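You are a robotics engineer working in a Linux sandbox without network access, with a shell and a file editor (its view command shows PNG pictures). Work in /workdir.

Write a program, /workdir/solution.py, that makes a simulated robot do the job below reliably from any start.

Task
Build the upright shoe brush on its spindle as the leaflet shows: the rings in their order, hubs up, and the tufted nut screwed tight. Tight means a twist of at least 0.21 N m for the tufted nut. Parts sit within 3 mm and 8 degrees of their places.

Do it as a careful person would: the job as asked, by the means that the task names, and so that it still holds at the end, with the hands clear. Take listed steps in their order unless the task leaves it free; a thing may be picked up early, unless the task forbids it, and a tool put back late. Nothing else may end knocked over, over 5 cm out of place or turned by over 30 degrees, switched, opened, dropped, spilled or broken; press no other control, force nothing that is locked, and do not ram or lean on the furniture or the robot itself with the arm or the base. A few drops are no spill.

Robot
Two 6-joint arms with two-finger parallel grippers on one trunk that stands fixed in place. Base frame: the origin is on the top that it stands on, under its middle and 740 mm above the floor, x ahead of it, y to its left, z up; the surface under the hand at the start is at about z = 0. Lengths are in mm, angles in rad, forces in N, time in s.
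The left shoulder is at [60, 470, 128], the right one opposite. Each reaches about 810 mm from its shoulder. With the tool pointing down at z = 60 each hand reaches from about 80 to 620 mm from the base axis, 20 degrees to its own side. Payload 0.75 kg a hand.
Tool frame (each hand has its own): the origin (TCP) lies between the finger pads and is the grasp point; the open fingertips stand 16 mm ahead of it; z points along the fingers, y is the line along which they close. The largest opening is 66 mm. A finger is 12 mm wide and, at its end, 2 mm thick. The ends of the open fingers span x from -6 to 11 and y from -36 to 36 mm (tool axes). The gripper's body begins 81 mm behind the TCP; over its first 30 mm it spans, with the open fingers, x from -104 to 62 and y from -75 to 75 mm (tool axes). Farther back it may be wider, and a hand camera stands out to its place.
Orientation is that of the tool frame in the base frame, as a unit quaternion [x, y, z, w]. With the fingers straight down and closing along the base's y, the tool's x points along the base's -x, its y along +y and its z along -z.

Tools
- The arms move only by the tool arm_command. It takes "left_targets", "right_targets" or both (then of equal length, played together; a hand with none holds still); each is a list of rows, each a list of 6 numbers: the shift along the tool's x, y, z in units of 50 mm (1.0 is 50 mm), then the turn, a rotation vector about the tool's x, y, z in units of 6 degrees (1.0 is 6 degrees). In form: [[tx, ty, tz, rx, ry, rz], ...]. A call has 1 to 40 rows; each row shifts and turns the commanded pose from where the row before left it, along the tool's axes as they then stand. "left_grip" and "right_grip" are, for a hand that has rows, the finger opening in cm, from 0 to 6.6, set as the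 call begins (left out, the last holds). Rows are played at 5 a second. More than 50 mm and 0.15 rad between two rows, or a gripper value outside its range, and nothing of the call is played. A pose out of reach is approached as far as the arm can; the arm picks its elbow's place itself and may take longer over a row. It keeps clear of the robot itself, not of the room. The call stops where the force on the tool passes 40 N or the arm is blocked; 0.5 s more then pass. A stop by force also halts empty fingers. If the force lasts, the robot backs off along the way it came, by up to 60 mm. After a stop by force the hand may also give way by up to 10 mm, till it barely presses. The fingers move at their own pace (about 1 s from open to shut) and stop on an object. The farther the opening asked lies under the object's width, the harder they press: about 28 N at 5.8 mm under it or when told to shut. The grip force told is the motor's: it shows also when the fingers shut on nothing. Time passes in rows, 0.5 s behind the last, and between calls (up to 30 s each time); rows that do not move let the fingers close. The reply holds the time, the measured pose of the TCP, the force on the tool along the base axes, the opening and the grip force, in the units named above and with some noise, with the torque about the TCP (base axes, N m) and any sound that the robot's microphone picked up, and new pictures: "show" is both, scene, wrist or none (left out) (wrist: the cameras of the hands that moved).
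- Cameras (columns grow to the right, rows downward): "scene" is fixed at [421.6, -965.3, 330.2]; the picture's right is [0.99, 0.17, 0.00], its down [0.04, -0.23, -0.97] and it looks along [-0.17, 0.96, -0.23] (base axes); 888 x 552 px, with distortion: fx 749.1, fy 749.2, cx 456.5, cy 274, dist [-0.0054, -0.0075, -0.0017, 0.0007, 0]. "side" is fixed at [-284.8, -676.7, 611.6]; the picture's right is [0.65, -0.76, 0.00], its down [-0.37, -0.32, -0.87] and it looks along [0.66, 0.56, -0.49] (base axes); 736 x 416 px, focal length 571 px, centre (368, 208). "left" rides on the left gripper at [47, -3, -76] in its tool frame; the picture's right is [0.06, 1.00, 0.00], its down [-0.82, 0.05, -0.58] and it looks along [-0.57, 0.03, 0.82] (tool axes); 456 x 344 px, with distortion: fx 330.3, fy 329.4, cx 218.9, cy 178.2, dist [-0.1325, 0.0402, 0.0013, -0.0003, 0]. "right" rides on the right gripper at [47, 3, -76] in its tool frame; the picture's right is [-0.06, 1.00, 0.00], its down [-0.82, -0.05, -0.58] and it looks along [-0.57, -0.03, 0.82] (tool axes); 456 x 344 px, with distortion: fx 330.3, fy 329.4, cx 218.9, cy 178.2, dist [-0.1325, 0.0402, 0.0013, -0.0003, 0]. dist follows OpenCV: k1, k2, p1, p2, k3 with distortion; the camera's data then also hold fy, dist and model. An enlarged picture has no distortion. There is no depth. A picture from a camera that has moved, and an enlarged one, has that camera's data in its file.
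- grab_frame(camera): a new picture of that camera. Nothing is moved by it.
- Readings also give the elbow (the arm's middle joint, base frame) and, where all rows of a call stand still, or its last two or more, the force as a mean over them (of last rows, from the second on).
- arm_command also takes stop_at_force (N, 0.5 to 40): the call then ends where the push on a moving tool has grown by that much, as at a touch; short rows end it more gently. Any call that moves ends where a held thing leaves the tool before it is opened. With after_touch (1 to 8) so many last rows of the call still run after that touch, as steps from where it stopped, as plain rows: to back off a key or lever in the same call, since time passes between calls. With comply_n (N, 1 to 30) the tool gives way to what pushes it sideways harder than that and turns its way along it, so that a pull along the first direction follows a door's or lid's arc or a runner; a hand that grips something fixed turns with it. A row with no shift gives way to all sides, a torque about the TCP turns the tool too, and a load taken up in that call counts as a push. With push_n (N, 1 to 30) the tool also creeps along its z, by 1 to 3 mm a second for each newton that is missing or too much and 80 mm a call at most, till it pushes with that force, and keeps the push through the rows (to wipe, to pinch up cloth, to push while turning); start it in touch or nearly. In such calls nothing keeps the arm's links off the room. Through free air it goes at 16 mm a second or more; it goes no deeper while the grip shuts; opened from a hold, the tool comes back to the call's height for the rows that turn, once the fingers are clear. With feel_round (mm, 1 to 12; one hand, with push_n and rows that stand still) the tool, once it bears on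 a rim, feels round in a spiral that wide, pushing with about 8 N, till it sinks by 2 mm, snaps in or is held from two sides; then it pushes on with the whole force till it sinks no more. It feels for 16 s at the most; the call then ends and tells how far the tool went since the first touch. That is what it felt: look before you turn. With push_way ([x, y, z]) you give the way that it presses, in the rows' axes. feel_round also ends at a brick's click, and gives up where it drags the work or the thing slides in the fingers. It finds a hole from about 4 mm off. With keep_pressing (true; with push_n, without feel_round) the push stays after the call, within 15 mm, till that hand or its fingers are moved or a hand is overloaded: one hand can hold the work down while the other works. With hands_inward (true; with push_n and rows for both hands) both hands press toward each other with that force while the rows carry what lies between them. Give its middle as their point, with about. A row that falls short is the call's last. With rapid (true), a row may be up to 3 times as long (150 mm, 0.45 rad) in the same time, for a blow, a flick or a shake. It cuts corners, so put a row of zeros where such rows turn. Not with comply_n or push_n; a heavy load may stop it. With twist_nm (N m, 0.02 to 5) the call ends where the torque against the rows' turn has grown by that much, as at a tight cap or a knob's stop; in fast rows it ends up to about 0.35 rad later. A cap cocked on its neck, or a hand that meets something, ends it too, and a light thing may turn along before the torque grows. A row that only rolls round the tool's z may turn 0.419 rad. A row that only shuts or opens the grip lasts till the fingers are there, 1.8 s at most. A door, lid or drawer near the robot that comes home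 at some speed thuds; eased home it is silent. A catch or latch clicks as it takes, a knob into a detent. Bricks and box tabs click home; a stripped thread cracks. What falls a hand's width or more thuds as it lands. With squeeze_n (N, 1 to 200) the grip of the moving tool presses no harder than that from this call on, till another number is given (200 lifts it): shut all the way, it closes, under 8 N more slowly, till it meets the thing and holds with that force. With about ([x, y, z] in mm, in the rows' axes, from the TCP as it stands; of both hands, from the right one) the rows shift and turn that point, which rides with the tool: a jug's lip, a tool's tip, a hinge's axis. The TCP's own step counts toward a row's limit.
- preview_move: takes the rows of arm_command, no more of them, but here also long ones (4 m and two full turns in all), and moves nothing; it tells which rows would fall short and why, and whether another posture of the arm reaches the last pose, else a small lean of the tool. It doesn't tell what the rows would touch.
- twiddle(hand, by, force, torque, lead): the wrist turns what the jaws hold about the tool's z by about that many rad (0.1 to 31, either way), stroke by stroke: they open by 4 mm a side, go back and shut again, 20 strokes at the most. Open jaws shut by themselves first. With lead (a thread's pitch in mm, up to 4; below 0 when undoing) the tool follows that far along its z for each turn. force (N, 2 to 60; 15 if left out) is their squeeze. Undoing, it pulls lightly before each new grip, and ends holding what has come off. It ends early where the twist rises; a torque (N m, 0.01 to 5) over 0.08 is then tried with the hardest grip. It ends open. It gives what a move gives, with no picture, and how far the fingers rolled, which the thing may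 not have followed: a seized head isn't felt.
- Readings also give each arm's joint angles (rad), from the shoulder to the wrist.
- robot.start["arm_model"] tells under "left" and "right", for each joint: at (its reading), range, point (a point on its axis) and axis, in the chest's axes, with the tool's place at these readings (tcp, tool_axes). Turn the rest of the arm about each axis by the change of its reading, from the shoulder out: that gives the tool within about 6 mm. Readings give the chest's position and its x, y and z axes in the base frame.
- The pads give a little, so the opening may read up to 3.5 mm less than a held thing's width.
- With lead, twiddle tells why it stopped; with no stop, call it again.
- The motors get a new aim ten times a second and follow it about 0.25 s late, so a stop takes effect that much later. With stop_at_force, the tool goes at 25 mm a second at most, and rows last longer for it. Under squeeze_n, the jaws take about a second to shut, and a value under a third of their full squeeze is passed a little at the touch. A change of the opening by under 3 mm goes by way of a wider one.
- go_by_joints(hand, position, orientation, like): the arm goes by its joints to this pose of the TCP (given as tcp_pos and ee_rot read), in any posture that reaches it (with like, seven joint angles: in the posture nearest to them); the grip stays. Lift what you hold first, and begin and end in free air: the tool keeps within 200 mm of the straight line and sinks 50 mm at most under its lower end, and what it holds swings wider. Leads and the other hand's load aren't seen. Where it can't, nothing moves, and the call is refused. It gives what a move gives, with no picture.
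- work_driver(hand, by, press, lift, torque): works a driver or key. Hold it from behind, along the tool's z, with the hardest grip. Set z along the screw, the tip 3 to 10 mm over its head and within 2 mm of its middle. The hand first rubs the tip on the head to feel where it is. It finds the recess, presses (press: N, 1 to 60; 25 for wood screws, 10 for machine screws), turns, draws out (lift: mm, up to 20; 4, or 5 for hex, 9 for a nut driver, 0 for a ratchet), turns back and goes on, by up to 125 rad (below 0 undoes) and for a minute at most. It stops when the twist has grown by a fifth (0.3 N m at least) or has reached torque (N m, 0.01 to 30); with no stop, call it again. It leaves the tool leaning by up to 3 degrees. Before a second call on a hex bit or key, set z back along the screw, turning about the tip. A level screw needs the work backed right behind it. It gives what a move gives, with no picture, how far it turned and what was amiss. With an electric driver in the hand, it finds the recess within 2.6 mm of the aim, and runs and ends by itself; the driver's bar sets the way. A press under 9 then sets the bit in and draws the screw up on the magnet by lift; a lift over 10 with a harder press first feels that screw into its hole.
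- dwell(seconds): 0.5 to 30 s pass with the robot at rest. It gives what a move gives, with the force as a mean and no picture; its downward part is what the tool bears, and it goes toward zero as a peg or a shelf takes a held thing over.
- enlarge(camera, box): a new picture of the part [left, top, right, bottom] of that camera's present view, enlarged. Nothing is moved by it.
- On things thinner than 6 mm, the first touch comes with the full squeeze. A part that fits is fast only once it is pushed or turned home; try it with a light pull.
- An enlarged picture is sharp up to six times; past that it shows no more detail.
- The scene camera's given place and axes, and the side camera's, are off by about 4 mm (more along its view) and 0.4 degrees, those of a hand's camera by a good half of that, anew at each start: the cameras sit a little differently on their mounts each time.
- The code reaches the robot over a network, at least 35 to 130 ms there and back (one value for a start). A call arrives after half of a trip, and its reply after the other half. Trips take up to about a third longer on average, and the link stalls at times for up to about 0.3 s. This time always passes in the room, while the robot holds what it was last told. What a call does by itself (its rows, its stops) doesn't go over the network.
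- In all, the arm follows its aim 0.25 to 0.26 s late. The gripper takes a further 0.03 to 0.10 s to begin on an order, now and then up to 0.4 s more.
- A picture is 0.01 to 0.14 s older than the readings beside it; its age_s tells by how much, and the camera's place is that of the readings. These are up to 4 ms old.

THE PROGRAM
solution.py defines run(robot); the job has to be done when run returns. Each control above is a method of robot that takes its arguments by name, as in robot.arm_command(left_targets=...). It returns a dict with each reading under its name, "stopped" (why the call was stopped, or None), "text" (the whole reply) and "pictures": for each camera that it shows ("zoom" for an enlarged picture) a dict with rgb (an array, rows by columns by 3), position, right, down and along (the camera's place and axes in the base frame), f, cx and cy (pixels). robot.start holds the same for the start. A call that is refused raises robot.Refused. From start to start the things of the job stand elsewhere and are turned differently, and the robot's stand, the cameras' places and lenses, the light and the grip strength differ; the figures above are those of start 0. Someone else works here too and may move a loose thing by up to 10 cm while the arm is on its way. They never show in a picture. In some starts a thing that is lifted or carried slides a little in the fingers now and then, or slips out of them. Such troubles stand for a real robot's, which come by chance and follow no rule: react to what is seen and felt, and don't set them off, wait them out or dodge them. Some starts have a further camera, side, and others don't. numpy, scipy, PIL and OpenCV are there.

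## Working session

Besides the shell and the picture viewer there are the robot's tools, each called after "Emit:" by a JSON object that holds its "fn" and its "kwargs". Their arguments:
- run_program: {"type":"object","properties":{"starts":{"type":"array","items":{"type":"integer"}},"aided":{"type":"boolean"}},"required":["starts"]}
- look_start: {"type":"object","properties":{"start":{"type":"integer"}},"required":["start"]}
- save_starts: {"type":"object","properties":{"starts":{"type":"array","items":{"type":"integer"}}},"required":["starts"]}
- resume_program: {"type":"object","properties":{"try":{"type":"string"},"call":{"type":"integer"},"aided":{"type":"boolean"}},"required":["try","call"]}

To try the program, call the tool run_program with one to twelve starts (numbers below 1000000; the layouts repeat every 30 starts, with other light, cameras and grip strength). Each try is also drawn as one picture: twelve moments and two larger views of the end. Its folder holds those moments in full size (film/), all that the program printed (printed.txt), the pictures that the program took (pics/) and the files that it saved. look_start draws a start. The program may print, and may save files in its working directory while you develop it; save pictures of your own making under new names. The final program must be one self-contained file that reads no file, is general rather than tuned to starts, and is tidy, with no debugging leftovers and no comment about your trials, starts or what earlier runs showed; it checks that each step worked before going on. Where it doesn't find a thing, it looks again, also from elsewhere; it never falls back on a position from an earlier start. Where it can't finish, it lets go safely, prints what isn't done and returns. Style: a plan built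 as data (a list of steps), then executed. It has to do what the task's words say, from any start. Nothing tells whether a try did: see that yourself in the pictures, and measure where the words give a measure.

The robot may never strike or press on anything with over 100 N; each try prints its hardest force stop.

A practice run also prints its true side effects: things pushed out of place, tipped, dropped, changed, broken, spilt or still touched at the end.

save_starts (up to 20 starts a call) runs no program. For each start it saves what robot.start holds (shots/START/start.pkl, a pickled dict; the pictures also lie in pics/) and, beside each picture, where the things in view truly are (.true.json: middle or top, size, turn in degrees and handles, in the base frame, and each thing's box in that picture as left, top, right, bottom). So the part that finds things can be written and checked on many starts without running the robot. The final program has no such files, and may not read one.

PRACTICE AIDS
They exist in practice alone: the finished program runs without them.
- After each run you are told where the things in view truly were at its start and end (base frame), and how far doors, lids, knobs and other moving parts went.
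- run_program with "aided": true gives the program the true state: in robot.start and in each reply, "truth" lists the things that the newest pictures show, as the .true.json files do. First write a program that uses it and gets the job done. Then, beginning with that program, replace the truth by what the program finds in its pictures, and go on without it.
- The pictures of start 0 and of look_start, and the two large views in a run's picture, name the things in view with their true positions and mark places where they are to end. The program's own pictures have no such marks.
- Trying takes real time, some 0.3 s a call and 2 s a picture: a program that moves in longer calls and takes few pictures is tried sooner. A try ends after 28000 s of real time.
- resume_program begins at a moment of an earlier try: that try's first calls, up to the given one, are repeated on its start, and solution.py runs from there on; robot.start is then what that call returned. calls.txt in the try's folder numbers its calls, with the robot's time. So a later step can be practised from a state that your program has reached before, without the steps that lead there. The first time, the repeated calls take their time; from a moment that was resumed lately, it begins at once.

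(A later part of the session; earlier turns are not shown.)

```bash
cd /workdir && cat dev/x_nut.py dev/trace.py; for r in runs/032_start*; do echo == $r; grep -h "UPSET\| pull \|SETBACK" $r/trace.txt | cut -c1-260; done
```

```text
# experiment: offers the nut several times on a bare spindle
def top_edges(room): return round_edge(SPINDLE.face, TIP, 36)
_ft, _I = find_tip, dict(off=0)
def find_tip(room, view): return _ft(room, view) + _I['off']
def _offers(room):
    arm = fetch(room, NUT, room.by_nearness(room.spindle.place)[:1])
    room.go(arm, clear_pose(arm, stroke_pose(arm, room.spindle.place + UP * NUT_ON_TIP)))
    out = unit(at_height(room.spindle.place - arm.shoulder, 0))
    for off in (0, 0, 1.0, -1.0, 4.0, 0):
        _I['off'] = out * off; trace('UPSET', off)
        if offer_nut(room, arm):
            arm.roll(stroke_left(arm) - STROKE - 6); m = arm.step(*raised(arm.pose(), 6)); arm.step(*raised(arm.pose(), 8))
        room.spindle.place = room.spindle.place - _I['off']
PLAN[2:] = [Step("offers", _offers, 2)]


# ======== development tracing (not part of the final program)
import pickle, os, time, sys, traceback
np.set_printoptions(precision=1, suppress=True, linewidth=220)
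_T = dict(t=0, calls=0, truth=None, f=None, depth=0, pic=0, room=None)
def _fmt(x):
    if isinstance(x, (float, np.floating)): return '%.2f' % x
    if isinstance(x, Thing): return '<%s %s>' % (x.kind.name, x.place[:2])
    if isinstance(x, Kind): return x.name
    if isinstance(x, Arm): return x.side
    if isinstance(x, np.ndarray): return '' if x.size > 8 else np.array2string(x, precision=2 if np.abs(x).max() < 1 else 1)
    if isinstance(x, list) and x and isinstance(x[0], Thing): return ''
    if isinstance(x, (tuple, list)): return '(' + ' '.join(map(_fmt, x)) + ')'
    if isinstance(x, (Room, View)): return ''
    return str(x)
def trace(*a):
    if a[0] == 'shadow':
        views, shadows, masks = a[-3:]; a = a[:-3]; tiles = []
        for v, s, m in zip(views, shadows, masks):
            im = v.rgb[:, :, ::-1].copy(); cv2.drawContours(im, cv2.findContours(s, 0, 1)[0], -1, (0, 255, 255))
            mm = np.dstack([np.uint8(m * 100 + 128)] * 3)
            tiles.append(np.hstack([cv2.getRectSubPix(x, (150, 150), tuple(map(float, v.pixel(a[2])))) for x in (im, mm)]))
        _T['pic'] += 1; cv2.imwrite('f%03d_shadow_%d.jpg' % (_T['pic'], _T['calls']), np.hstack(tiles + [tiles[0] * 0] * (3 - len(tiles)))); a += ('f%03d' % _T['pic'],)
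        pickle.dump((a[1].name, a[2], a[3], [dict(rgb=v.rgb, f=v.f, centre=v.centre, position=v.position, axes=v.axes, tool=v.tool) for v in views], np.int8(masks), _T['truth']), open('sh%03d.pkl' % _T['pic'], 'wb'))
    print('%6.1f #%d %s%s' % (_T['t'], _T['calls'], '  ' * _T['depth'], ' '.join(map(_fmt, a))), file=_T['f'], flush=True)
class _Spy:
    def __init__(s, r): s.r, s.start, s.Refused = r, r.start, r.Refused
    def __getattr__(s, name):
        def call(**k):
            try: r = getattr(s.r, name)(**k)
            except s.Refused as e:
                trace('!REFUSED', name, str(e)[:150]); raise
            _T['calls'] += 1
            if 'time_s' in r:
                _T['t'] = r['time_s']; _T['r'] = r
                ex = [l for l in r['text'].split('\n') if l and not l.startswith(('left_', 'right_', 'chest', 'time_s', 'left joints', 'right joints'))]
                if ex: trace('!TXT', ' | '.join(ex)[:300])
                tr = [t for t in r.get('truth') or [] if any(w in str(t.get('name')) for w in ('spindle', 'collar', 'brush ring', 'washer', 'tufted'))]
                if len(tr) == 10:
                    new = [(tuple(int(x) for x in t['centre']), int(t['yaw']), int(t['tilt'])) for t in tr]
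                    old = _T['truth']; _T['truth'] = new
                    if old: _T['moved'] = ' '.join('%d:%s' % (i, str(n).replace(' ', '')) for i, (n, o) in enumerate(zip(new, old)) if n != o)
                    if old and _T['moved']: trace('    truth', _T['moved'])
            return r
        return call
def _wrap(name):
    fn = globals()[name]
    def w(*a, **k):
        trace('>' + name, *a, *k.values()); _T['depth'] += 1
        try: return fn(*a, **k)
        except Setback as e:
            if not hasattr(e, 'told'): e.told = 1; trace('!SETBACK', e)
            raise
        finally: _T['depth'] -= 1
    globals()[name] = w
for _n in TRACED if 'TRACED' in globals() else 'look_over inspect_part pick put_down move_part view_from_aside view_from_above slide_spindle take_nut let_go recover examine stand_up let_down'.split(): _wrap(_n)
_fit = fit_outline
def fit_outline(view, outline, place, axes, shifts, yaws, slack):
    fit = _fit(view, outline, place, axes, shifts, yaws, slack)
    fr = sys._getframe(1)
    while fr.f_code.co_name.startswith('<'): fr = fr.f_back
    who = fr.f_code.co_name
    if who not in ('sharpen_spot', 'find_eye'):
        if not hasattr(view, 'img'):
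            _T['pic'] += 1; view.img, view.name = view.rgb[:, :, ::-1].copy(), 'f%03d_%s_%d.jpg' % (_T['pic'], who, _T['calls'])
        for p in edge_pixels(view, outline, fit.place, fit.axes)[0]:
            if np.abs(p).max() < 2000: cv2.circle(view.img, (int(p[0] * 16), int(p[1] * 16)), 12, (0, 255, 255), -1, cv2.LINE_AA, 4)
        cv2.imwrite(view.name, view.img)
        trace('fit', who, view.name[:4], 'sup', fit.support, 'd', fit.place - place, 'turn', np.degrees(turn_vector(fit.axes @ axes.T)), 'at', fit.place)
        _FITS.append(dict(who=who, call=_T['calls'], side=view.arm.side, errors=view.arm.errors.copy(), eye=view.arm.eye, outline=outline, place=place, axes=axes, fit=tuple(fit), truth=_T['truth'], kind=view.arm.load and view.arm.load.kind.name))
    return fit
_FITS = []
def _wraparm(name):
    fn = getattr(Arm, name)
    def w(self, *a, **k):
        r = fn(self, *a, **k)
        if name in ('step', 'glide'): trace(name, self.point(PINCH), 'miss', r, 'F', np.array(_T['r'][self.side + '_wrist_force']), 'w', self.opening)
        else: trace(name, *a, 'w', self.opening, 'N', _T['r'][self.side + '_grip_force'], 'tw', self.twist, self.point(PINCH))
        return r
    setattr(Arm, name, w)
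for _n in ('step', 'glide', 'grip', 'roll'): _wraparm(_n)
_carry = carry_out
def carry_out(room, step):
    trace('=====', step.name, len(room.things)); _T['room'] = room
    _snapshot(room, step)
    return _carry(room, step)
def _snapshot(room, step):
    class P(pickle.Pickler):
        def persistent_id(s, o):
            if isinstance(o, _Spy): return ('robot',)
            if isinstance(o, Kind): return ('kind', o.name)
            if isinstance(o, type) and o in (Room, Arm, Thing, Sighting): return ('cls', o.__name__)
    with open('state_%d.pkl' % _T['calls'], 'wb') as f: P(f).dump((room, [s is step for s in PLAN].index(True)))
_run = run
def run(robot):
    _T['f'] = open('trace.txt', 'w'); t0 = time.time()
    pickle.dump({k: v for k, v in robot.start.items() if k != 'pictures'}, open('start.pkl', 'wb'))
    try: _run(_Spy(robot))
    except Exception: trace('!CRASH', traceback.format_exc()); print('CRASH', traceback.format_exc()[-300:])
    pickle.dump(_FITS, open('fits.pkl', 'wb'))
    trace('END real', time.time() - t0, 'cpu', time.process_time(), str(_T['truth']))
== runs/032_start21
  71.7 #47 UPSET 0
  85.8 #60 pull 0.67 -0.16 True
  92.0 #64 UPSET 0
 105.2 #77 pull 0.58 -0.29 True
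 111.3 #81 UPSET 1.00
 119.8 #88 pull 0.95 0.53 True
 125.9 #92 UPSET -1.00
 138.9 #103 pull 0.84 -0.46 True
 145.0 #107 UPSET 4.00
 153.4 #114 pull 7.35 3.47 False
 157.9 #116 UPSET 0
 174.9 #131 pull 0.88 -0.35 True
== runs/032_start27
  55.3 #38     !SETBACK the tufted nut is not where it was seen
 125.5 #82 UPSET 0
 133.7 #89 pull 0.02 -1.33 True
 139.6 #93 UPSET 0
 147.6 #100 pull 0.12 -1.35 True
 153.6 #104 UPSET 1.00
 161.6 #111 pull 0.72 -0.88 True
 167.5 #115 UPSET -1.00
 175.5 #122 pull 0.12 -0.99 True
 181.4 #126 UPSET 4.00
 189.5 #133 pull 4.81 2.68 False
 193.8 #135 UPSET 0
 203.4 #144 pull 0.52 -1.56 True
== runs/032_start29
  70.0 #49 UPSET 0
  83.5 #60 pull -0.26 -2.03 True
  89.7 #64 UPSET 0
  98.4 #71 pull 0.06 -0.18 True
 104.6 #75 UPSET 1.00
 117.9 #86 pull -0.15 -2.33 True
 124.1 #90 UPSET -1.00
 136.7 #101 pull 9.41 1.66 False
 141.3 #103 UPSET 4.00
 156.8 #118 pull 12.01 5.61 False
 161.3 #120 UPSET 0
 175.8 #133 pull -0.03 -1.82 True
 182.0 #137   !SETBACK the left hand cannot reach [270.  11. 259.]
== runs/032_start4
  77.9 #49 UPSET 0
  90.0 #58 pull 0.19 -1.85 True
  96.0 #62 UPSET 0
 107.2 #71 pull 1.55 -1.68 True
 113.2 #75 UPSET 1.00
 124.3 #84 pull 0.53 -2.04 True
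 130.3 #88 UPSET -1.00
 139.4 #95 pull 0.50 -1.96 True
 145.5 #99 UPSET 4.00
 171.4 #119 UPSET 0
 183.1 #128 pull 0.33 -2.15 True
 189.1 #132 UPSET 0
 197.4 #139 pull 0.24 -2.07 True
 203.4 #143 UPSET 1.00
 212.9 #150 pull 0.95 -1.92 True
 218.9 #154 UPSET -1.00
 227.2 #161 pull 9.31 1.54 False
 231.6 #163 UPSET 4.00
 240.7 #170 pull 9.76 0.83 False
 245.1 #172 UPSET 0
 260.6 #187 pull 0.59 -1.87 True
== runs/032_start8
 144.8 #87 UPSET 0
 155.8 #96 pull 0.10 -1.83 True
 161.8 #100 UPSET 0
 171.2 #107 pull 0.10 -1.86 True
 177.1 #111 UPSET 1.00
 186.4 #118 pull 0.10 -2.19 True
 192.6 #122 UPSET -1.00
 201.8 #129 pull 0.20 -1.35 True
 207.8 #133 UPSET 4.00
 218.8 #142 pull 6.24 1.50 False
 223.1 #144 UPSET 0
 233.2 #151 pull 0.08 -2.26 True
```

```bash
cd /workdir && cat src/00_head.py src/10_core.py src/20_room.py
```

```text
"""Builds the upright shoe brush on its spindle."""
from collections import namedtuple
from functools import partial
from itertools import islice, product

import cv2
import numpy as np
from numpy.linalg import norm
from scipy.optimize import minimize
from scipy.spatial.transform import Rotation


class Setback(Exception):
    """A step did not work out; the message says what was seen or felt."""


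# ---------------------------------------------------------------- geometry

UP = np.array([0.0, 0.0, 1.0])


def turn_z(angle):
    c, s, m = np.cos(angle), np.sin(angle), np.zeros(np.shape(angle) + (3, 3))
    m[..., 0, 0], m[..., 0, 1], m[..., 1, 0], m[..., 1, 1], m[..., 2, 2] = c, -s, s, c, 1
    return m


def turn_y(angle):
    c, s, m = np.cos(angle), np.sin(angle), np.zeros(np.shape(angle) + (3, 3))
    m[..., 0, 0], m[..., 0, 2], m[..., 2, 0], m[..., 2, 2], m[..., 1, 1] = c, s, -s, c, 1
    return m


def turn(vector):
    return Rotation.from_rotvec(vector).as_matrix()


def turn_vector(matrix):
    return Rotation.from_matrix(matrix).as_rotvec()


def unit(vector):
    return vector / norm(vector, axis=-1, keepdims=True)


def wrap(angle, period=360.0):
    return (angle + period / 2) % period - period / 2


def heading(vector):
    return np.degrees(np.arctan2(vector[1], vector[0]))


def toward(degrees):
    return turn_z(np.radians(degrees))[..., 0]


def at_height(point, z):
    return np.array([point[0], point[1], z], float)


def tool_axes(yaw, lean):
    """Fingers down with the camera toward yaw, then leaned so that the camera comes over them."""
    return turn_z(np.radians(yaw + 180)) @ turn_y(np.radians(180 + lean))


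def circle(radius, z, count, start=0.0):
    return toward(start + np.arange(count) * 360 / count) * radius + UP * z


def gap_to_rod(points, a, b, radius):
    a, b = np.asarray(a, float), np.asarray(b, float)
    t = np.clip((points - a) @ (b - a) / ((b - a) @ (b - a)), 0, 1)
    return norm(points - a - t[..., None] * (b - a), axis=-1) - radius


def gap_to_post(points, place, radius, top):
    side, over = norm(points[..., :2] - place[:2], axis=-1) - radius, points[..., 2] - top
    return np.hypot(np.maximum(side, 0), np.maximum(over, 0)) + np.minimum(np.maximum(side, over), 0)


# -------------------------------------------------------------------- arms

UPPER_ARM, FOREARM, HAND, KINK = np.hypot(300, 60), 300.0, 199.7, np.arctan2(60, 300)
LONGEST_REACH, OPEN = 600.0, 66.0
SAG = np.array([0, 2.9, 2.9, 22, 21, 0]) * 1e-3        # rad for each N m of weight
STICTION = np.array([5, 11, 8, 3, 3, 6]) * 1e-3        # rad that a moving joint trails
PINCH = np.array([3.5, 0.0, 13.0])                     # middle of the pads' ends, tool frame
BODY_BALLS = np.array([[0, y, -93, 24] for y in (-56, -28, 0, 28, 56)]
                      + [[47, 0, -80, 17], [-12, 0, -130, 38], [0, 0, -168, 36],
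                         [-52, 0, -135, 22], [-84, 0, -123, 33]], float)
FINGER_BALLS = np.array([[2, 0, 7, 7], [1, 2, -8, 11], [0, 6, -30, 18], [0, 9, -55, 26]], float)


def pinch_pose(point, yaw, lean):
    axes = tool_axes(yaw, lean)
    return point - axes @ PINCH, axes


def gaze_pose(target, distance, yaw, lean):
    """A pose in which the camera sees a target between the fingertips, so far beyond them."""
    slant = np.radians(lean - 26)
    return pinch_pose(target + distance * (UP * np.cos(slant) - toward(yaw) * np.sin(slant)), yaw, lean)


def raised(pose, height):
    return pose[0] + UP * height, pose[1]


class Arm:
    """One arm. 'Read' joints are the motors'; poses are true ones, through the calibration."""

    def __init__(self, robot, side):
        self.robot, self.side, self.sign = robot, side, 1 if side == "right" else -1
        model = robot.start["arm_model"][side]
        self.shoulder = np.array(model["point"][1]) + np.round(robot.start["chest position"])
        self.limits = np.delete(np.array(model["range"]), 2, axis=0)
        self.errors = np.zeros(15)        # joint offsets, base shift, camera shift, camera turn
        self.way = np.zeros(6)            # for each joint, to which side it last moved
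        self.bias = np.zeros(3)           # what the hand has been found to fall short by, here
        self.load = None
        self.note(robot.start)
        self.forget_aim()
        picture = robot.start["pictures"][side]
        position, axes = self.read_pose
        self.mount = axes.T @ (picture["position"] - position), axes.T @ camera_axes(picture)
        self.eye = self.mount[0]

    def chain(self, q):
        """Pivots and axes of the six joints, and the tool's pose."""
        waist = turn_z(self.sign * q[..., 0])
        fore = waist @ turn_y(q[..., 1] + q[..., 2])
        rolled = fore @ turn_z(self.sign * q[..., 3])
        tool = rolled @ turn_y(q[..., 4]) @ turn_z(self.sign * q[..., 5])
        elbow = self.shoulder + (waist @ turn_y(q[..., 1] + KINK))[..., 2] * UPPER_ARM
        wrist = elbow + fore[..., 2] * FOREARM
        pivots = [self.shoulder, self.shoulder, elbow, wrist, wrist, wrist]
        axes = [self.sign * waist[..., 2], waist[..., 1], waist[..., 1],
                self.sign * fore[..., 2], rolled[..., 1], self.sign * tool[..., 2]]
        return pivots, axes, wrist + tool[..., 2] * HAND, tool

    def solve(self, position, axes):
        """Ideal joints for a pose, with the elbow up."""
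        w = position - axes[:, 2] * HAND - self.shoulder
        span = min(norm(w), UPPER_ARM + FOREARM - 0.01)
        waist = np.arctan2(w[1], w[0])
        shoulder = (np.arctan2(np.hypot(w[0], w[1]), w[2]) - KINK
                    - np.arccos((UPPER_ARM ** 2 + span ** 2 - FOREARM ** 2) / (2 * UPPER_ARM * span)))
        elbow = np.arccos((span ** 2 - UPPER_ARM ** 2 - FOREARM ** 2) / (2 * UPPER_ARM * FOREARM)) + KINK
        m = (turn_z(waist) @ turn_y(shoulder + elbow)).T @ axes
        return np.array([self.sign * waist, shoulder, elbow, self.sign * np.arctan2(m[1, 2], m[0, 2]),
                         np.arccos(np.clip(m[2, 2], -1, 1)), self.sign * np.arctan2(m[2, 1], -m[2, 0])])

    def joints_for(self, position, axes, reach=LONGEST_REACH):
        """Read joints at which the tool truly has this pose; None if there are none."""
        position = position - self.errors[6:9]
        if not 110 < norm(position - axes[:, 2] * HAND - self.shoulder) < reach:
            return None
        q = self.solve(position, axes) - self.errors[:6]
        inside = np.all(q > self.limits[:, 0] + 0.04) and np.all(q < self.limits[:, 1] - 0.04)
        return q if inside and q[4] > 0.15 and abs(q[3]) < 2.2 else None

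    def pose(self, q=None):
        position, axes = self.chain((self.q if q is None else q) + self.errors[:6])[2:]
        return position + self.errors[6:9], axes

    def point(self, in_tool):
        position, axes = self.pose()
        return position + axes @ in_tool

    def camera_in_tool(self):
        return self.eye + self.errors[9:12], turn(self.errors[12:15]) @ self.mount[1]

    def sag(self, q):
        pivots, axes, _, tool = self.chain(q)
        shoulder, elbow, wrist = pivots[1:4]
        masses = [(1, 0.79, shoulder + (elbow - shoulder) * 0.68), (2, 0.73, elbow + (wrist - elbow) * 0.62),
                  (4, 0.12, wrist + tool[:, 2] * 47), (5, 0.6, wrist + tool @ [-24, 0, 108])]
        moments = [sum(kg * (c - pivots[j]) for link, kg, c in masses if link >= j) for j in range(6)]
        return SAG * np.sum(np.cross(moments, -UP * 9.81e-3) * axes, axis=1)

    def balls(self, q, opening):
        """Centres and radii of balls that cover fingers (the first eight), hand, load and arm."""
        pivots, _, position, axes = self.chain(np.atleast_2d(q) + self.errors[:6])
        finger = FINGER_BALLS + [0, opening / 2, 0, 0]
        hand = [finger, finger * [1, -1, 1, 1], BODY_BALLS] + ([self.load.balls()] if self.load else [])
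        hand = np.vstack(hand)
        elbow, wrist = pivots[2][:, None], pivots[3][:, None]
        centres = [position[:, None] + hand[:, :3] @ axes.transpose(0, 2, 1),
                   wrist + (elbow - wrist) * np.linspace(0, 1, 7)[:, None],
                   elbow + (self.shoulder - elbow) * np.linspace(0.2, 1, 5)[:, None]]
        return np.concatenate(centres, axis=1) + self.errors[6:9], np.r_[hand[:, 3], [42.0] * 12]

    def note(self, reply):
        side = self.side
        self.read_pose = (np.array(reply[side + "_tcp_pos"]),
                          Rotation.from_quat(reply[side + "_ee_rot"]).as_matrix())
        self.q = self.solve(*self.read_pose)
        self.opening = reply[side + "_grip_width"]
        self.twist = -np.dot(reply[side + "_ft_torque"], self.read_pose[1][:, 2])
        self.stopped = reply["stopped"]
        if self.stopped or "out of reach" in reply["text"]:
            self.forget_aim()

    def forget_aim(self):
        """Rows count from the commanded pose, which is now known only roughly."""
        self.aim, self.goal, self.aim_known = self.read_pose, self.q, False

    def command(self, q):
        """The joints to ask for so that the arm, sagging and sticking, comes to rest at q."""
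        self.way, self.goal = np.clip(self.way + (q - self.goal) / 0.003, -1, 1), q
        return q - self.sag(q) + STICTION * self.way

    def swing(self, q):
        """A short move by the joints, which land more exactly than rows do."""
        command = self.command(q)
        position, axes = self.chain(command)[2:]
        try:
            reply = self.robot.go_by_joints(hand=self.side, position=position.tolist(),
                                            orientation=Rotation.from_matrix(axes).as_quat().tolist(),
                                            like=np.insert(q, 2, 0).tolist())
            self.aim, self.aim_known = (position, axes), True
            self.note(reply)
        except self.robot.Refused:
            self.play([command])

    def play(self, commands, grip=None, **options):
        """Send joint commands as rows, split where a row would be too long."""
        position, axes = self.aim
        rows = []
        for q in commands:
            target, target_axes = self.chain(q)[2:]
            shift, spin = target - position, turn_vector(axes.T @ target_axes)
            count = int(max(norm(shift) / 48, norm(spin) / 0.145)) + 1
            for _ in range(count):
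                rows.append(np.r_[axes.T @ shift / count / 50, np.degrees(spin) / count / 6].tolist())
                axes = axes @ turn(spin / count)
            position, axes = target, target_axes
        self.aim = position, axes
        self.send(rows, grip, **options)

    def send(self, rows, grip=None, **options):
        if grip is not None:
            options[self.side + "_grip"] = float(grip) / 10
        for first in range(0, len(rows), 40):
            self.note(self.robot.arm_command(**{self.side + "_targets": rows[first:first + 40]}, **options))
            if self.stopped:
                break

    def grip(self, opening, **options):
        self.send([[0.0] * 6], opening, **options)

    def roll(self, degrees, per_row=23.0, **options):
        count = int(abs(degrees) / per_row) + 1
        self.aim = self.aim[0], self.aim[1] @ turn_z(np.radians(degrees))
        self.command(self.goal + np.eye(6)[5] * self.sign * np.radians(degrees))
        self.send([[0, 0, 0, 0, 0, float(degrees) / count / 6]] * count, **options)

    def need(self, position, axes):
        q = self.joints_for(position, axes, LONGEST_REACH + 4)
        if q is None:
            raise Setback("the %s hand cannot reach %s" % (self.side, np.round(position)))
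        return q

    def miss(self, position, axes):
        return self.point(PINCH) - position - axes @ PINCH

    def step(self, position, axes):
        """One short, exact move. Tells by how much the fingers miss the pose."""
        self.swing(self.need(position + self.bias, axes))
        return self.miss(position, axes)

    def settle(self, position, axes, within=0.6, tries=4):
        """Come to rest on a pose, each joint against its friction, ready to go down."""
        way = np.where(self.solve(position - UP * 5, axes) - self.solve(position, axes) < -1e-5, -1, 1)
        for attempt in range(tries):
            self.swing(self.need(position + self.bias, axes) - way * 0.008)
            miss = self.step(position, axes)
            if norm(miss[:2]) < within and abs(miss[2]) < 2 * within:
                break
            self.bias = self.bias - np.clip(miss, -6, 6) * (0.6 if attempt else 0.9)

    def ease(self, position, axes):
        """Having settled on a pose, stop leaning on the joints' friction, and keep its height."""
        lift = 0.0
        for _ in range(3):
            self.goal, self.way = self.need(position + self.bias + UP * lift, axes), np.zeros(6)
            self.swing(self.goal)
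            high = self.miss(position, axes)[2]
            if abs(high) < 1.5:
                break
            lift -= high

    def glide(self, position, axes, pace=10.0, **options):
        """Go straight to a pose, so many mm a row. Tells by how much the fingers miss it."""
        start, start_axes = self.pose(self.goal)
        shift, spin = position + self.bias - start, turn_vector(axes @ start_axes.T)
        shares = np.linspace(0, 1, int(max(norm(shift), norm(spin) * 100) / pace) + 2)[1:]
        joints = [self.need(start + shift * share, turn(spin * share) @ start_axes) for share in shares]
        self.play([self.command(q) for q in joints], **options)
        return self.miss(position, axes)


# ---------------------------------------------------------------- pictures

def camera_axes(picture):
    axes = np.column_stack([picture["right"], picture["down"], picture["along"]])
    return Rotation.from_matrix(axes).as_matrix()


class View:
    """A hand camera's picture without distortion, with the joints at which it was taken."""

    def __init__(self, arm, picture):
        self.arm, self.f, self.centre = arm, picture["f"], np.array([picture["cx"], picture["cy"]])
        self.rgb = np.ascontiguousarray(picture["rgb"])
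        if "dist" in picture:
            lens = np.array([[self.f, 0, picture["cx"]], [0, picture["fy"], picture["cy"]], [0, 0, 1]])
            ideal = lens.copy()
            ideal[1, 1] = self.f
            self.rgb = cv2.undistort(self.rgb, lens, np.array(picture["dist"], float), None, ideal)
        axes = camera_axes(picture) @ arm.mount[1].T
        self.q = arm.solve(picture["position"] - axes @ arm.mount[0], axes)
        self.soft = cv2.GaussianBlur(np.sqrt(self.rgb.astype(np.float32) + 8), (0, 0), 0.9)
        down, right = np.gradient(self.soft, axis=(0, 1))
        xx, yy, xy = (np.sum(a * b, axis=2) for a, b in ((right, right), (down, down), (right, down)))
        self.grain = np.dstack([xx - yy, 2 * xy]) / (xx + yy + 3 * np.percentile(xx + yy, 35) + 0.008)[..., None]
        self.grain = self.grain.astype(np.float32)   # edge directions, their angles doubled
        self.update()

    def update(self):
        """Place the camera by the arm's present calibration."""
        self.tool = self.arm.pose(self.q)
        shift, axes = self.arm.camera_in_tool()
        self.position, self.axes = self.tool[0] + self.tool[1] @ shift, self.tool[1] @ axes

    def local(self, points):
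        return (points - self.position) @ self.axes

    def pixel(self, points):
        local = self.local(points)
        return self.centre + self.f * local[..., :2] / np.maximum(local[..., 2:], 1.0)

    def on_level(self, pixels, z):
        rays = (pixels - self.centre) / self.f @ self.axes.T[:2] + self.axes[:, 2]
        return self.position + rays * (z - self.position[2]) / np.minimum(rays[..., 2:], -1e-3)

    def scale(self, point):
        """Pixels for each mm at a point."""
        return self.f / max(self.local(point)[2], 1.0)

    def shows(self, pixels, border=1):
        size = np.array(self.rgb.shape[1::-1])
        return np.all((pixels >= border) & (pixels <= size - 1 - border), axis=-1)

    def sample(self, pixels, image=None):
        image = self.soft if image is None else image
        flat = np.clip(pixels.reshape(-1, 2), -9, 9999).astype(np.float32)
        padded = np.resize(flat, (-(-len(flat) // 1024), 1024, 2))
        values = cv2.remap(image, padded, None, cv2.INTER_LINEAR, borderMode=cv2.BORDER_REPLICATE)
        return values.reshape(-1, *image.shape[2:])[:len(flat)].reshape(pixels.shape[:-1] + image.shape[2:])


def wide_view(arm):
    return View(arm, arm.robot.grab_frame(camera=arm.side)["pictures"][arm.side])


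def close_view(arm, point, radius):
    """An enlarged picture of what lies within a radius of a point."""
    lens = arm.robot.start["pictures"][arm.side]
    size = np.array(lens["rgb"].shape[1::-1])
    (position, axes), (shift, spin) = arm.pose(), arm.camera_in_tool()
    local = (point - position - axes @ shift) @ (axes @ spin)
    depth = max(local[2], 30.0)
    half = size * np.clip(lens["f"] * radius / depth / size[1], 1 / 12, 1 / 2)
    middle = np.clip([lens["cx"], lens["cy"]] + lens["f"] * local[:2] / depth, half, size - half)
    box = np.round(np.r_[middle - half, middle + half]).astype(int).tolist()
    return View(arm, arm.robot.enlarge(camera=arm.side, box=box)["pictures"]["zoom"])


# ---------------------------------------------------------------- the room

# A kind has its radius up to its shoulder, and a flat face on top. The rest tells how it is taken:
# the width, the height of the pads, how far they go past its axis, and the lean of the hand.
Kind = namedtuple("Kind", "name radius shoulder height face width pinch past lean")
SPINDLE = Kind("spindle", 58.0, 14.0, 199.0, 3.0, 12.0, 62.0, 5.0, 48)
COLLAR = Kind("drive collar", 20.0, 14.0, 14.0, 20.0, 36.0, 8.0, 0.0, 42)
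STIFF = Kind("stiff ring", 27.0, 13.0, 23.0, 12.0, 21.5, 19.0, 0.0, 28)
FIBRE = STIFF._replace(name="fibre ring")
SOFT = STIFF._replace(name="soft ring")
WASHER = Kind("clamp washer", 16.0, 11.0, 11.0, 16.0, 29.0, 7.0, 0.0, 28)
NUT = Kind("tufted nut", 15.0, 21.0, 29.2, 9.05, 28.3, 7.0, 3.0, 0)
SEAT = 26.0                               # top of the spindle's boss
LEAFLET_WIDTH, LEAFLET_HEIGHT, LEAFLET_LEAN = 420.0, 265.0, np.radians(33)


class Thing:
    """A part or the spindle: the middle of its foot, and the heading of its hexagon's flats."""

    def __init__(self, kind, place, yaw=None):
        self.kind, self.place, self.yaw = kind, place, yaw
        self.sightings = []
        self.hold = None                  # its foot and axes in the tool frame, while it is held
        self.bulges = []                  # radius and top of whatever stands out from its usual shape

    def balls(self):
        foot, axes = self.hold
        centres = circle(self.kind.radius - 8, 8, 8) @ axes.T + foot
        return np.column_stack([centres, [8.0] * 8])

    def gap(self, points):
        posts = [(self.kind.radius, self.kind.shoulder), (max(self.kind.face, 7), self.kind.height)]
        return np.min([gap_to_post(points, self.place, *post) for post in posts + self.bulges], axis=0)


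def grasp_pose(thing, yaw, lean):
    return pinch_pose(thing.place + UP * thing.kind.pinch + toward(yaw) * thing.kind.past, yaw, lean)


def carry_pose(thing, foot, yaw):
    """The pose in which a held thing is upright, with its foot at a point and its flats toward yaw."""
    axes = turn_z(np.radians(yaw)) @ thing.hold[1].T
    return foot - axes @ thing.hold[0], axes


def joint_line(ends, steps):
    return np.vstack([np.linspace(a, b, int(np.max(np.abs(b - a) / steps)) + 3) for a, b in zip(ends, ends[1:])])


class Room:
    """What stands where, and ways through it."""

    def __init__(self, robot):
        self.robot, self.arms = robot, [Arm(robot, "left"), Arm(robot, "right")]
        self.things = []                  # those that stand on the table
        self.stack = []                   # those that sit on the spindle
        self.spindle = None
        self.leaflet = None               # its front left corner, and the heading of its back
        self.walls = np.array([np.inf, np.inf])   # ahead and to the left
        self.edges = -self.walls          # of the table, behind and to the right
        self.records = []                 # groups of sightings, each of one thing at one place
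        self.missed_at = np.array([480.0, 40, 0])   # where a search begins
        self.found_at = UP * 1e3          # where a search last ended
        self.nut_on = False
        self.turned = 0.0                 # degrees that the nut has been screwed on
        self.free_twists = []             # what the wrist's motor shows while the nut runs free
        self.unsure = False               # whether the present step has had a setback
        self.barred = []                  # arms and postures to which it has found no way

    def seat(self):
        return SEAT + sum(kind.height for kind in self.stack)

    def other(self, arm):
        return self.arms[arm is self.arms[0]]

    def fixtures(self, points):
        """The gaps from points to the robot's mast and foot plates, the walls and the leaflet."""
        gaps = [gap_to_rod(points, [0, 0, 90], [-200, 0, 600], 22), gap_to_post(points, UP * 0, 52, 105),
                np.min(self.walls - points[..., :2], axis=-1)]
        gaps += [gap_to_post(points, arm.shoulder - [back, 0, 0], 106, 22) for arm in self.arms for back in (0, 110)]
        if self.leaflet:
            back, left, z = np.moveaxis((points - self.leaflet[0]) @ turn_z(np.radians(self.leaflet[1])), -1, 0)
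            face = z * np.sin(LEAFLET_LEAN) - back * np.cos(LEAFLET_LEAN)
            gaps.append(np.max([left, -left - LEAFLET_WIDTH, face, z - LEAFLET_HEIGHT], axis=0))
        return np.min(gaps, axis=0)

    def clearance(self, arm, q, opening, ignore=(), alone=False):
        """For each row of joints, the gap of each of the arm's balls to the nearest obstacle."""
        centres, radii = arm.balls(q, opening)
        other = self.other(arm)
        gaps = [self.fixtures(centres), gap_to_post(centres, other.shoulder, 85, 170)]
        gaps += [thing.gap(centres) for thing in self.things if thing not in ignore]
        if self.nut_on and self.spindle not in ignore:
            gaps.append(gap_to_post(centres, self.spindle.place, NUT.radius, SPINDLE.height + NUT.height))
        if not alone:
            theirs, their_radii = other.balls(other.q, other.opening)
            gaps.append(np.min(norm(centres[:, :, None] - theirs[0], axis=-1) - their_radii, axis=-1) - 10)
        gaps = np.min(gaps, axis=0)
        gaps[:, :-8] = np.minimum(gaps[:, :-8], gap_to_post(centres[:, :-8], arm.shoulder, 70, 170))
        return gaps - radii

    def free_way(self, arm, ends, margin):
        """Tells whether the joint line through these postures keeps clear."""
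        q = joint_line(ends, [0.035] * 5 + [0.12])
        centres, radii = arm.balls(q, arm.opening)
        gaps = np.minimum(self.clearance(arm, q, arm.opening), centres[..., 2] - radii)
        from_ends = [gaps[i] - 2 + 0.15 * norm(centres - centres[i], axis=-1) for i in (0, -1)]
        return np.all(gaps > np.minimum(margin, np.minimum(*from_ends)))

    def find_way(self, arm, goal):
        chance = np.random.default_rng(1)
        for margin in (40, 25, 15):
            if self.free_way(arm, [arm.q, goal], margin):
                return [goal]
            for spread in np.linspace(0.1, 1, 150):
                shares = [[0.5], [0.1, 0.9], [0.1], [0.9]][chance.integers(4)]
                detour = spread * (np.array([0, -0.7, 0.1, 0, 0.3, 0]) + chance.normal(0, 0.35, 6))
                vias = [np.clip(arm.q + (goal - arm.q) * share + detour, arm.limits[:, 0] + 0.1,
                                arm.limits[:, 1] - 0.1) for share in shares]
                if all(q[2] > 0.5 and q[4] > 0.3 for q in vias) and self.free_way(arm, [arm.q, *vias, goal], margin):
                    return vias + [goal]
        self.barred.append((arm, goal))
        raise Setback("the %s arm has no free way" % arm.side)

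    def feel_load(self, arm):
        """Raises a setback if the fingers have lost what they held."""
        thing = arm.load
        if thing and arm.opening < thing.kind.width - 4:
            self.missed_at, arm.load = at_height(arm.point(PINCH), 0), None
            raise Setback("the %s slipped out of the fingers" % thing.kind.name)

    def follow(self, arm, way, grip=None):
        arm.play([arm.command(q) for q in way], grip)
        self.feel_load(arm)
        if arm.stopped:
            raise Setback("the %s arm was stopped on its way: %s" % (arm.side, arm.stopped))

    def travel(self, arm, goal, grip=None):
        """Take an arm to a posture, round whatever is in the way."""
        if not arm.aim_known:
            arm.swing(arm.q)
        way, last, arm.bias = [], arm.q, np.zeros(3)
        for via in self.find_way(arm, goal):
            positions, axes = arm.pose(np.linspace(last, via, 21))
            steps = norm(np.diff(positions, axis=0), axis=1) / 46
            turns = norm(turn_vector(axes[:-1].transpose(0, 2, 1) @ axes[1:]), axis=1) / 0.14
            effort = np.r_[0, np.cumsum(np.maximum(steps, turns) + 1e-6)]
            shares = np.interp(np.linspace(0, effort[-1], int(effort[-1]) + 2)[1:], effort, np.linspace(0, 1, 21))
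            way += [last + (via - last) * share for share in np.r_[shares, 1]]
            last = via
        self.follow(arm, way, grip)
        if np.abs(arm.q - goal).max() > 0.05:
            arm.swing(goal)

    def low_way(self, arm, *ends):
        """Postures on the way through these in which the load stays upright and as low as is safe; or None."""
        thing, poses, heights = arm.load, [], []
        for position, axes in zip(*arm.pose(joint_line([arm.q, *ends], [0.06, 0.06, 0.06, 0.1, 0.1, 0.13]))):
            foot = position + axes @ thing.hold[0]
            poses.append(carry_pose(thing, at_height(foot, 0), heading(axes @ thing.hold[1][:, 0])))
            levels = ((z, arm.joints_for(*raised(poses[-1], z))) for z in range(45, 300, 15))
            heights.append(next((z for z, q in levels
                                 if q is not None and self.clearance(arm, q, arm.opening).min() > 22), np.inf))
        heights[-1], count = foot[2], np.arange(len(heights))
        if max(heights) == np.inf:
            return None
        ramped = np.max(heights - 30 * np.abs(count - count[:, None]), axis=1)
        way = [arm.joints_for(*raised(pose, z)) for pose, z in zip(poses, ramped)] + [ends[-1]]
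        if any(q is None for q in way) or np.abs(np.diff(way, axis=0)).max() > 0.5:
            return None
        return way if self.free_way(arm, [arm.q] + way, 15) else None

    def park(self, arm):
        rest = np.array([0.4, -0.35, 1.6, 0, 1.9, arm.q[5]])
        if np.abs(arm.q - rest).max() > 0.1:
            self.travel(arm, rest)

    def go(self, arm, pose, grip=None):
        self.park(self.other(arm))
        goal = arm.need(*pose)
        way = arm.load and (self.low_way(arm, goal) or self.low_way(arm, np.r_[arm.q[:5], goal[5]], goal))
        if way:
            self.follow(arm, way)
        self.travel(arm, goal, grip)

    def choose(self, arm, pose_for, options, rises=(0,), opening=OPEN, ignore=(), least=3.0, shifts=(0,)):
        """The handiest option whose pose the arm can take, with each rise and shift; or None."""
        best, lowest = None, np.inf
        for option in options:
            position, axes = pose_for(option)
            joints = [arm.joints_for(position + shift + UP * rise, axes) for shift, rise in product(shifts, rises)]
            if any(q is None or abs(q[5]) > 2.85 for q in joints):
                continue
            q = np.array(joints)
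            if any(each is arm and np.abs(q - goal)[:, :3].max(axis=1).min() < 0.3 for each, goal in self.barred):
                continue
            gap = self.clearance(arm, q, opening, ignore, alone=True).min()
            strain = np.abs(q[:, 3]) + 2 * np.maximum(1 - q[:, 2], 0) + 2 * np.maximum(0.7 - q[:, 4], 0)
            detour = (0.4 if arm.load else 0.12) * np.abs(q[0] - arm.q).max()
            cost = strain.max() + detour - min(gap, least + 18) / 10
            if gap > least and cost < lowest:
                best, lowest = option, cost
        return best

    def by_nearness(self, place):
        return sorted(self.arms, key=lambda arm: norm(place - arm.shoulder))
```

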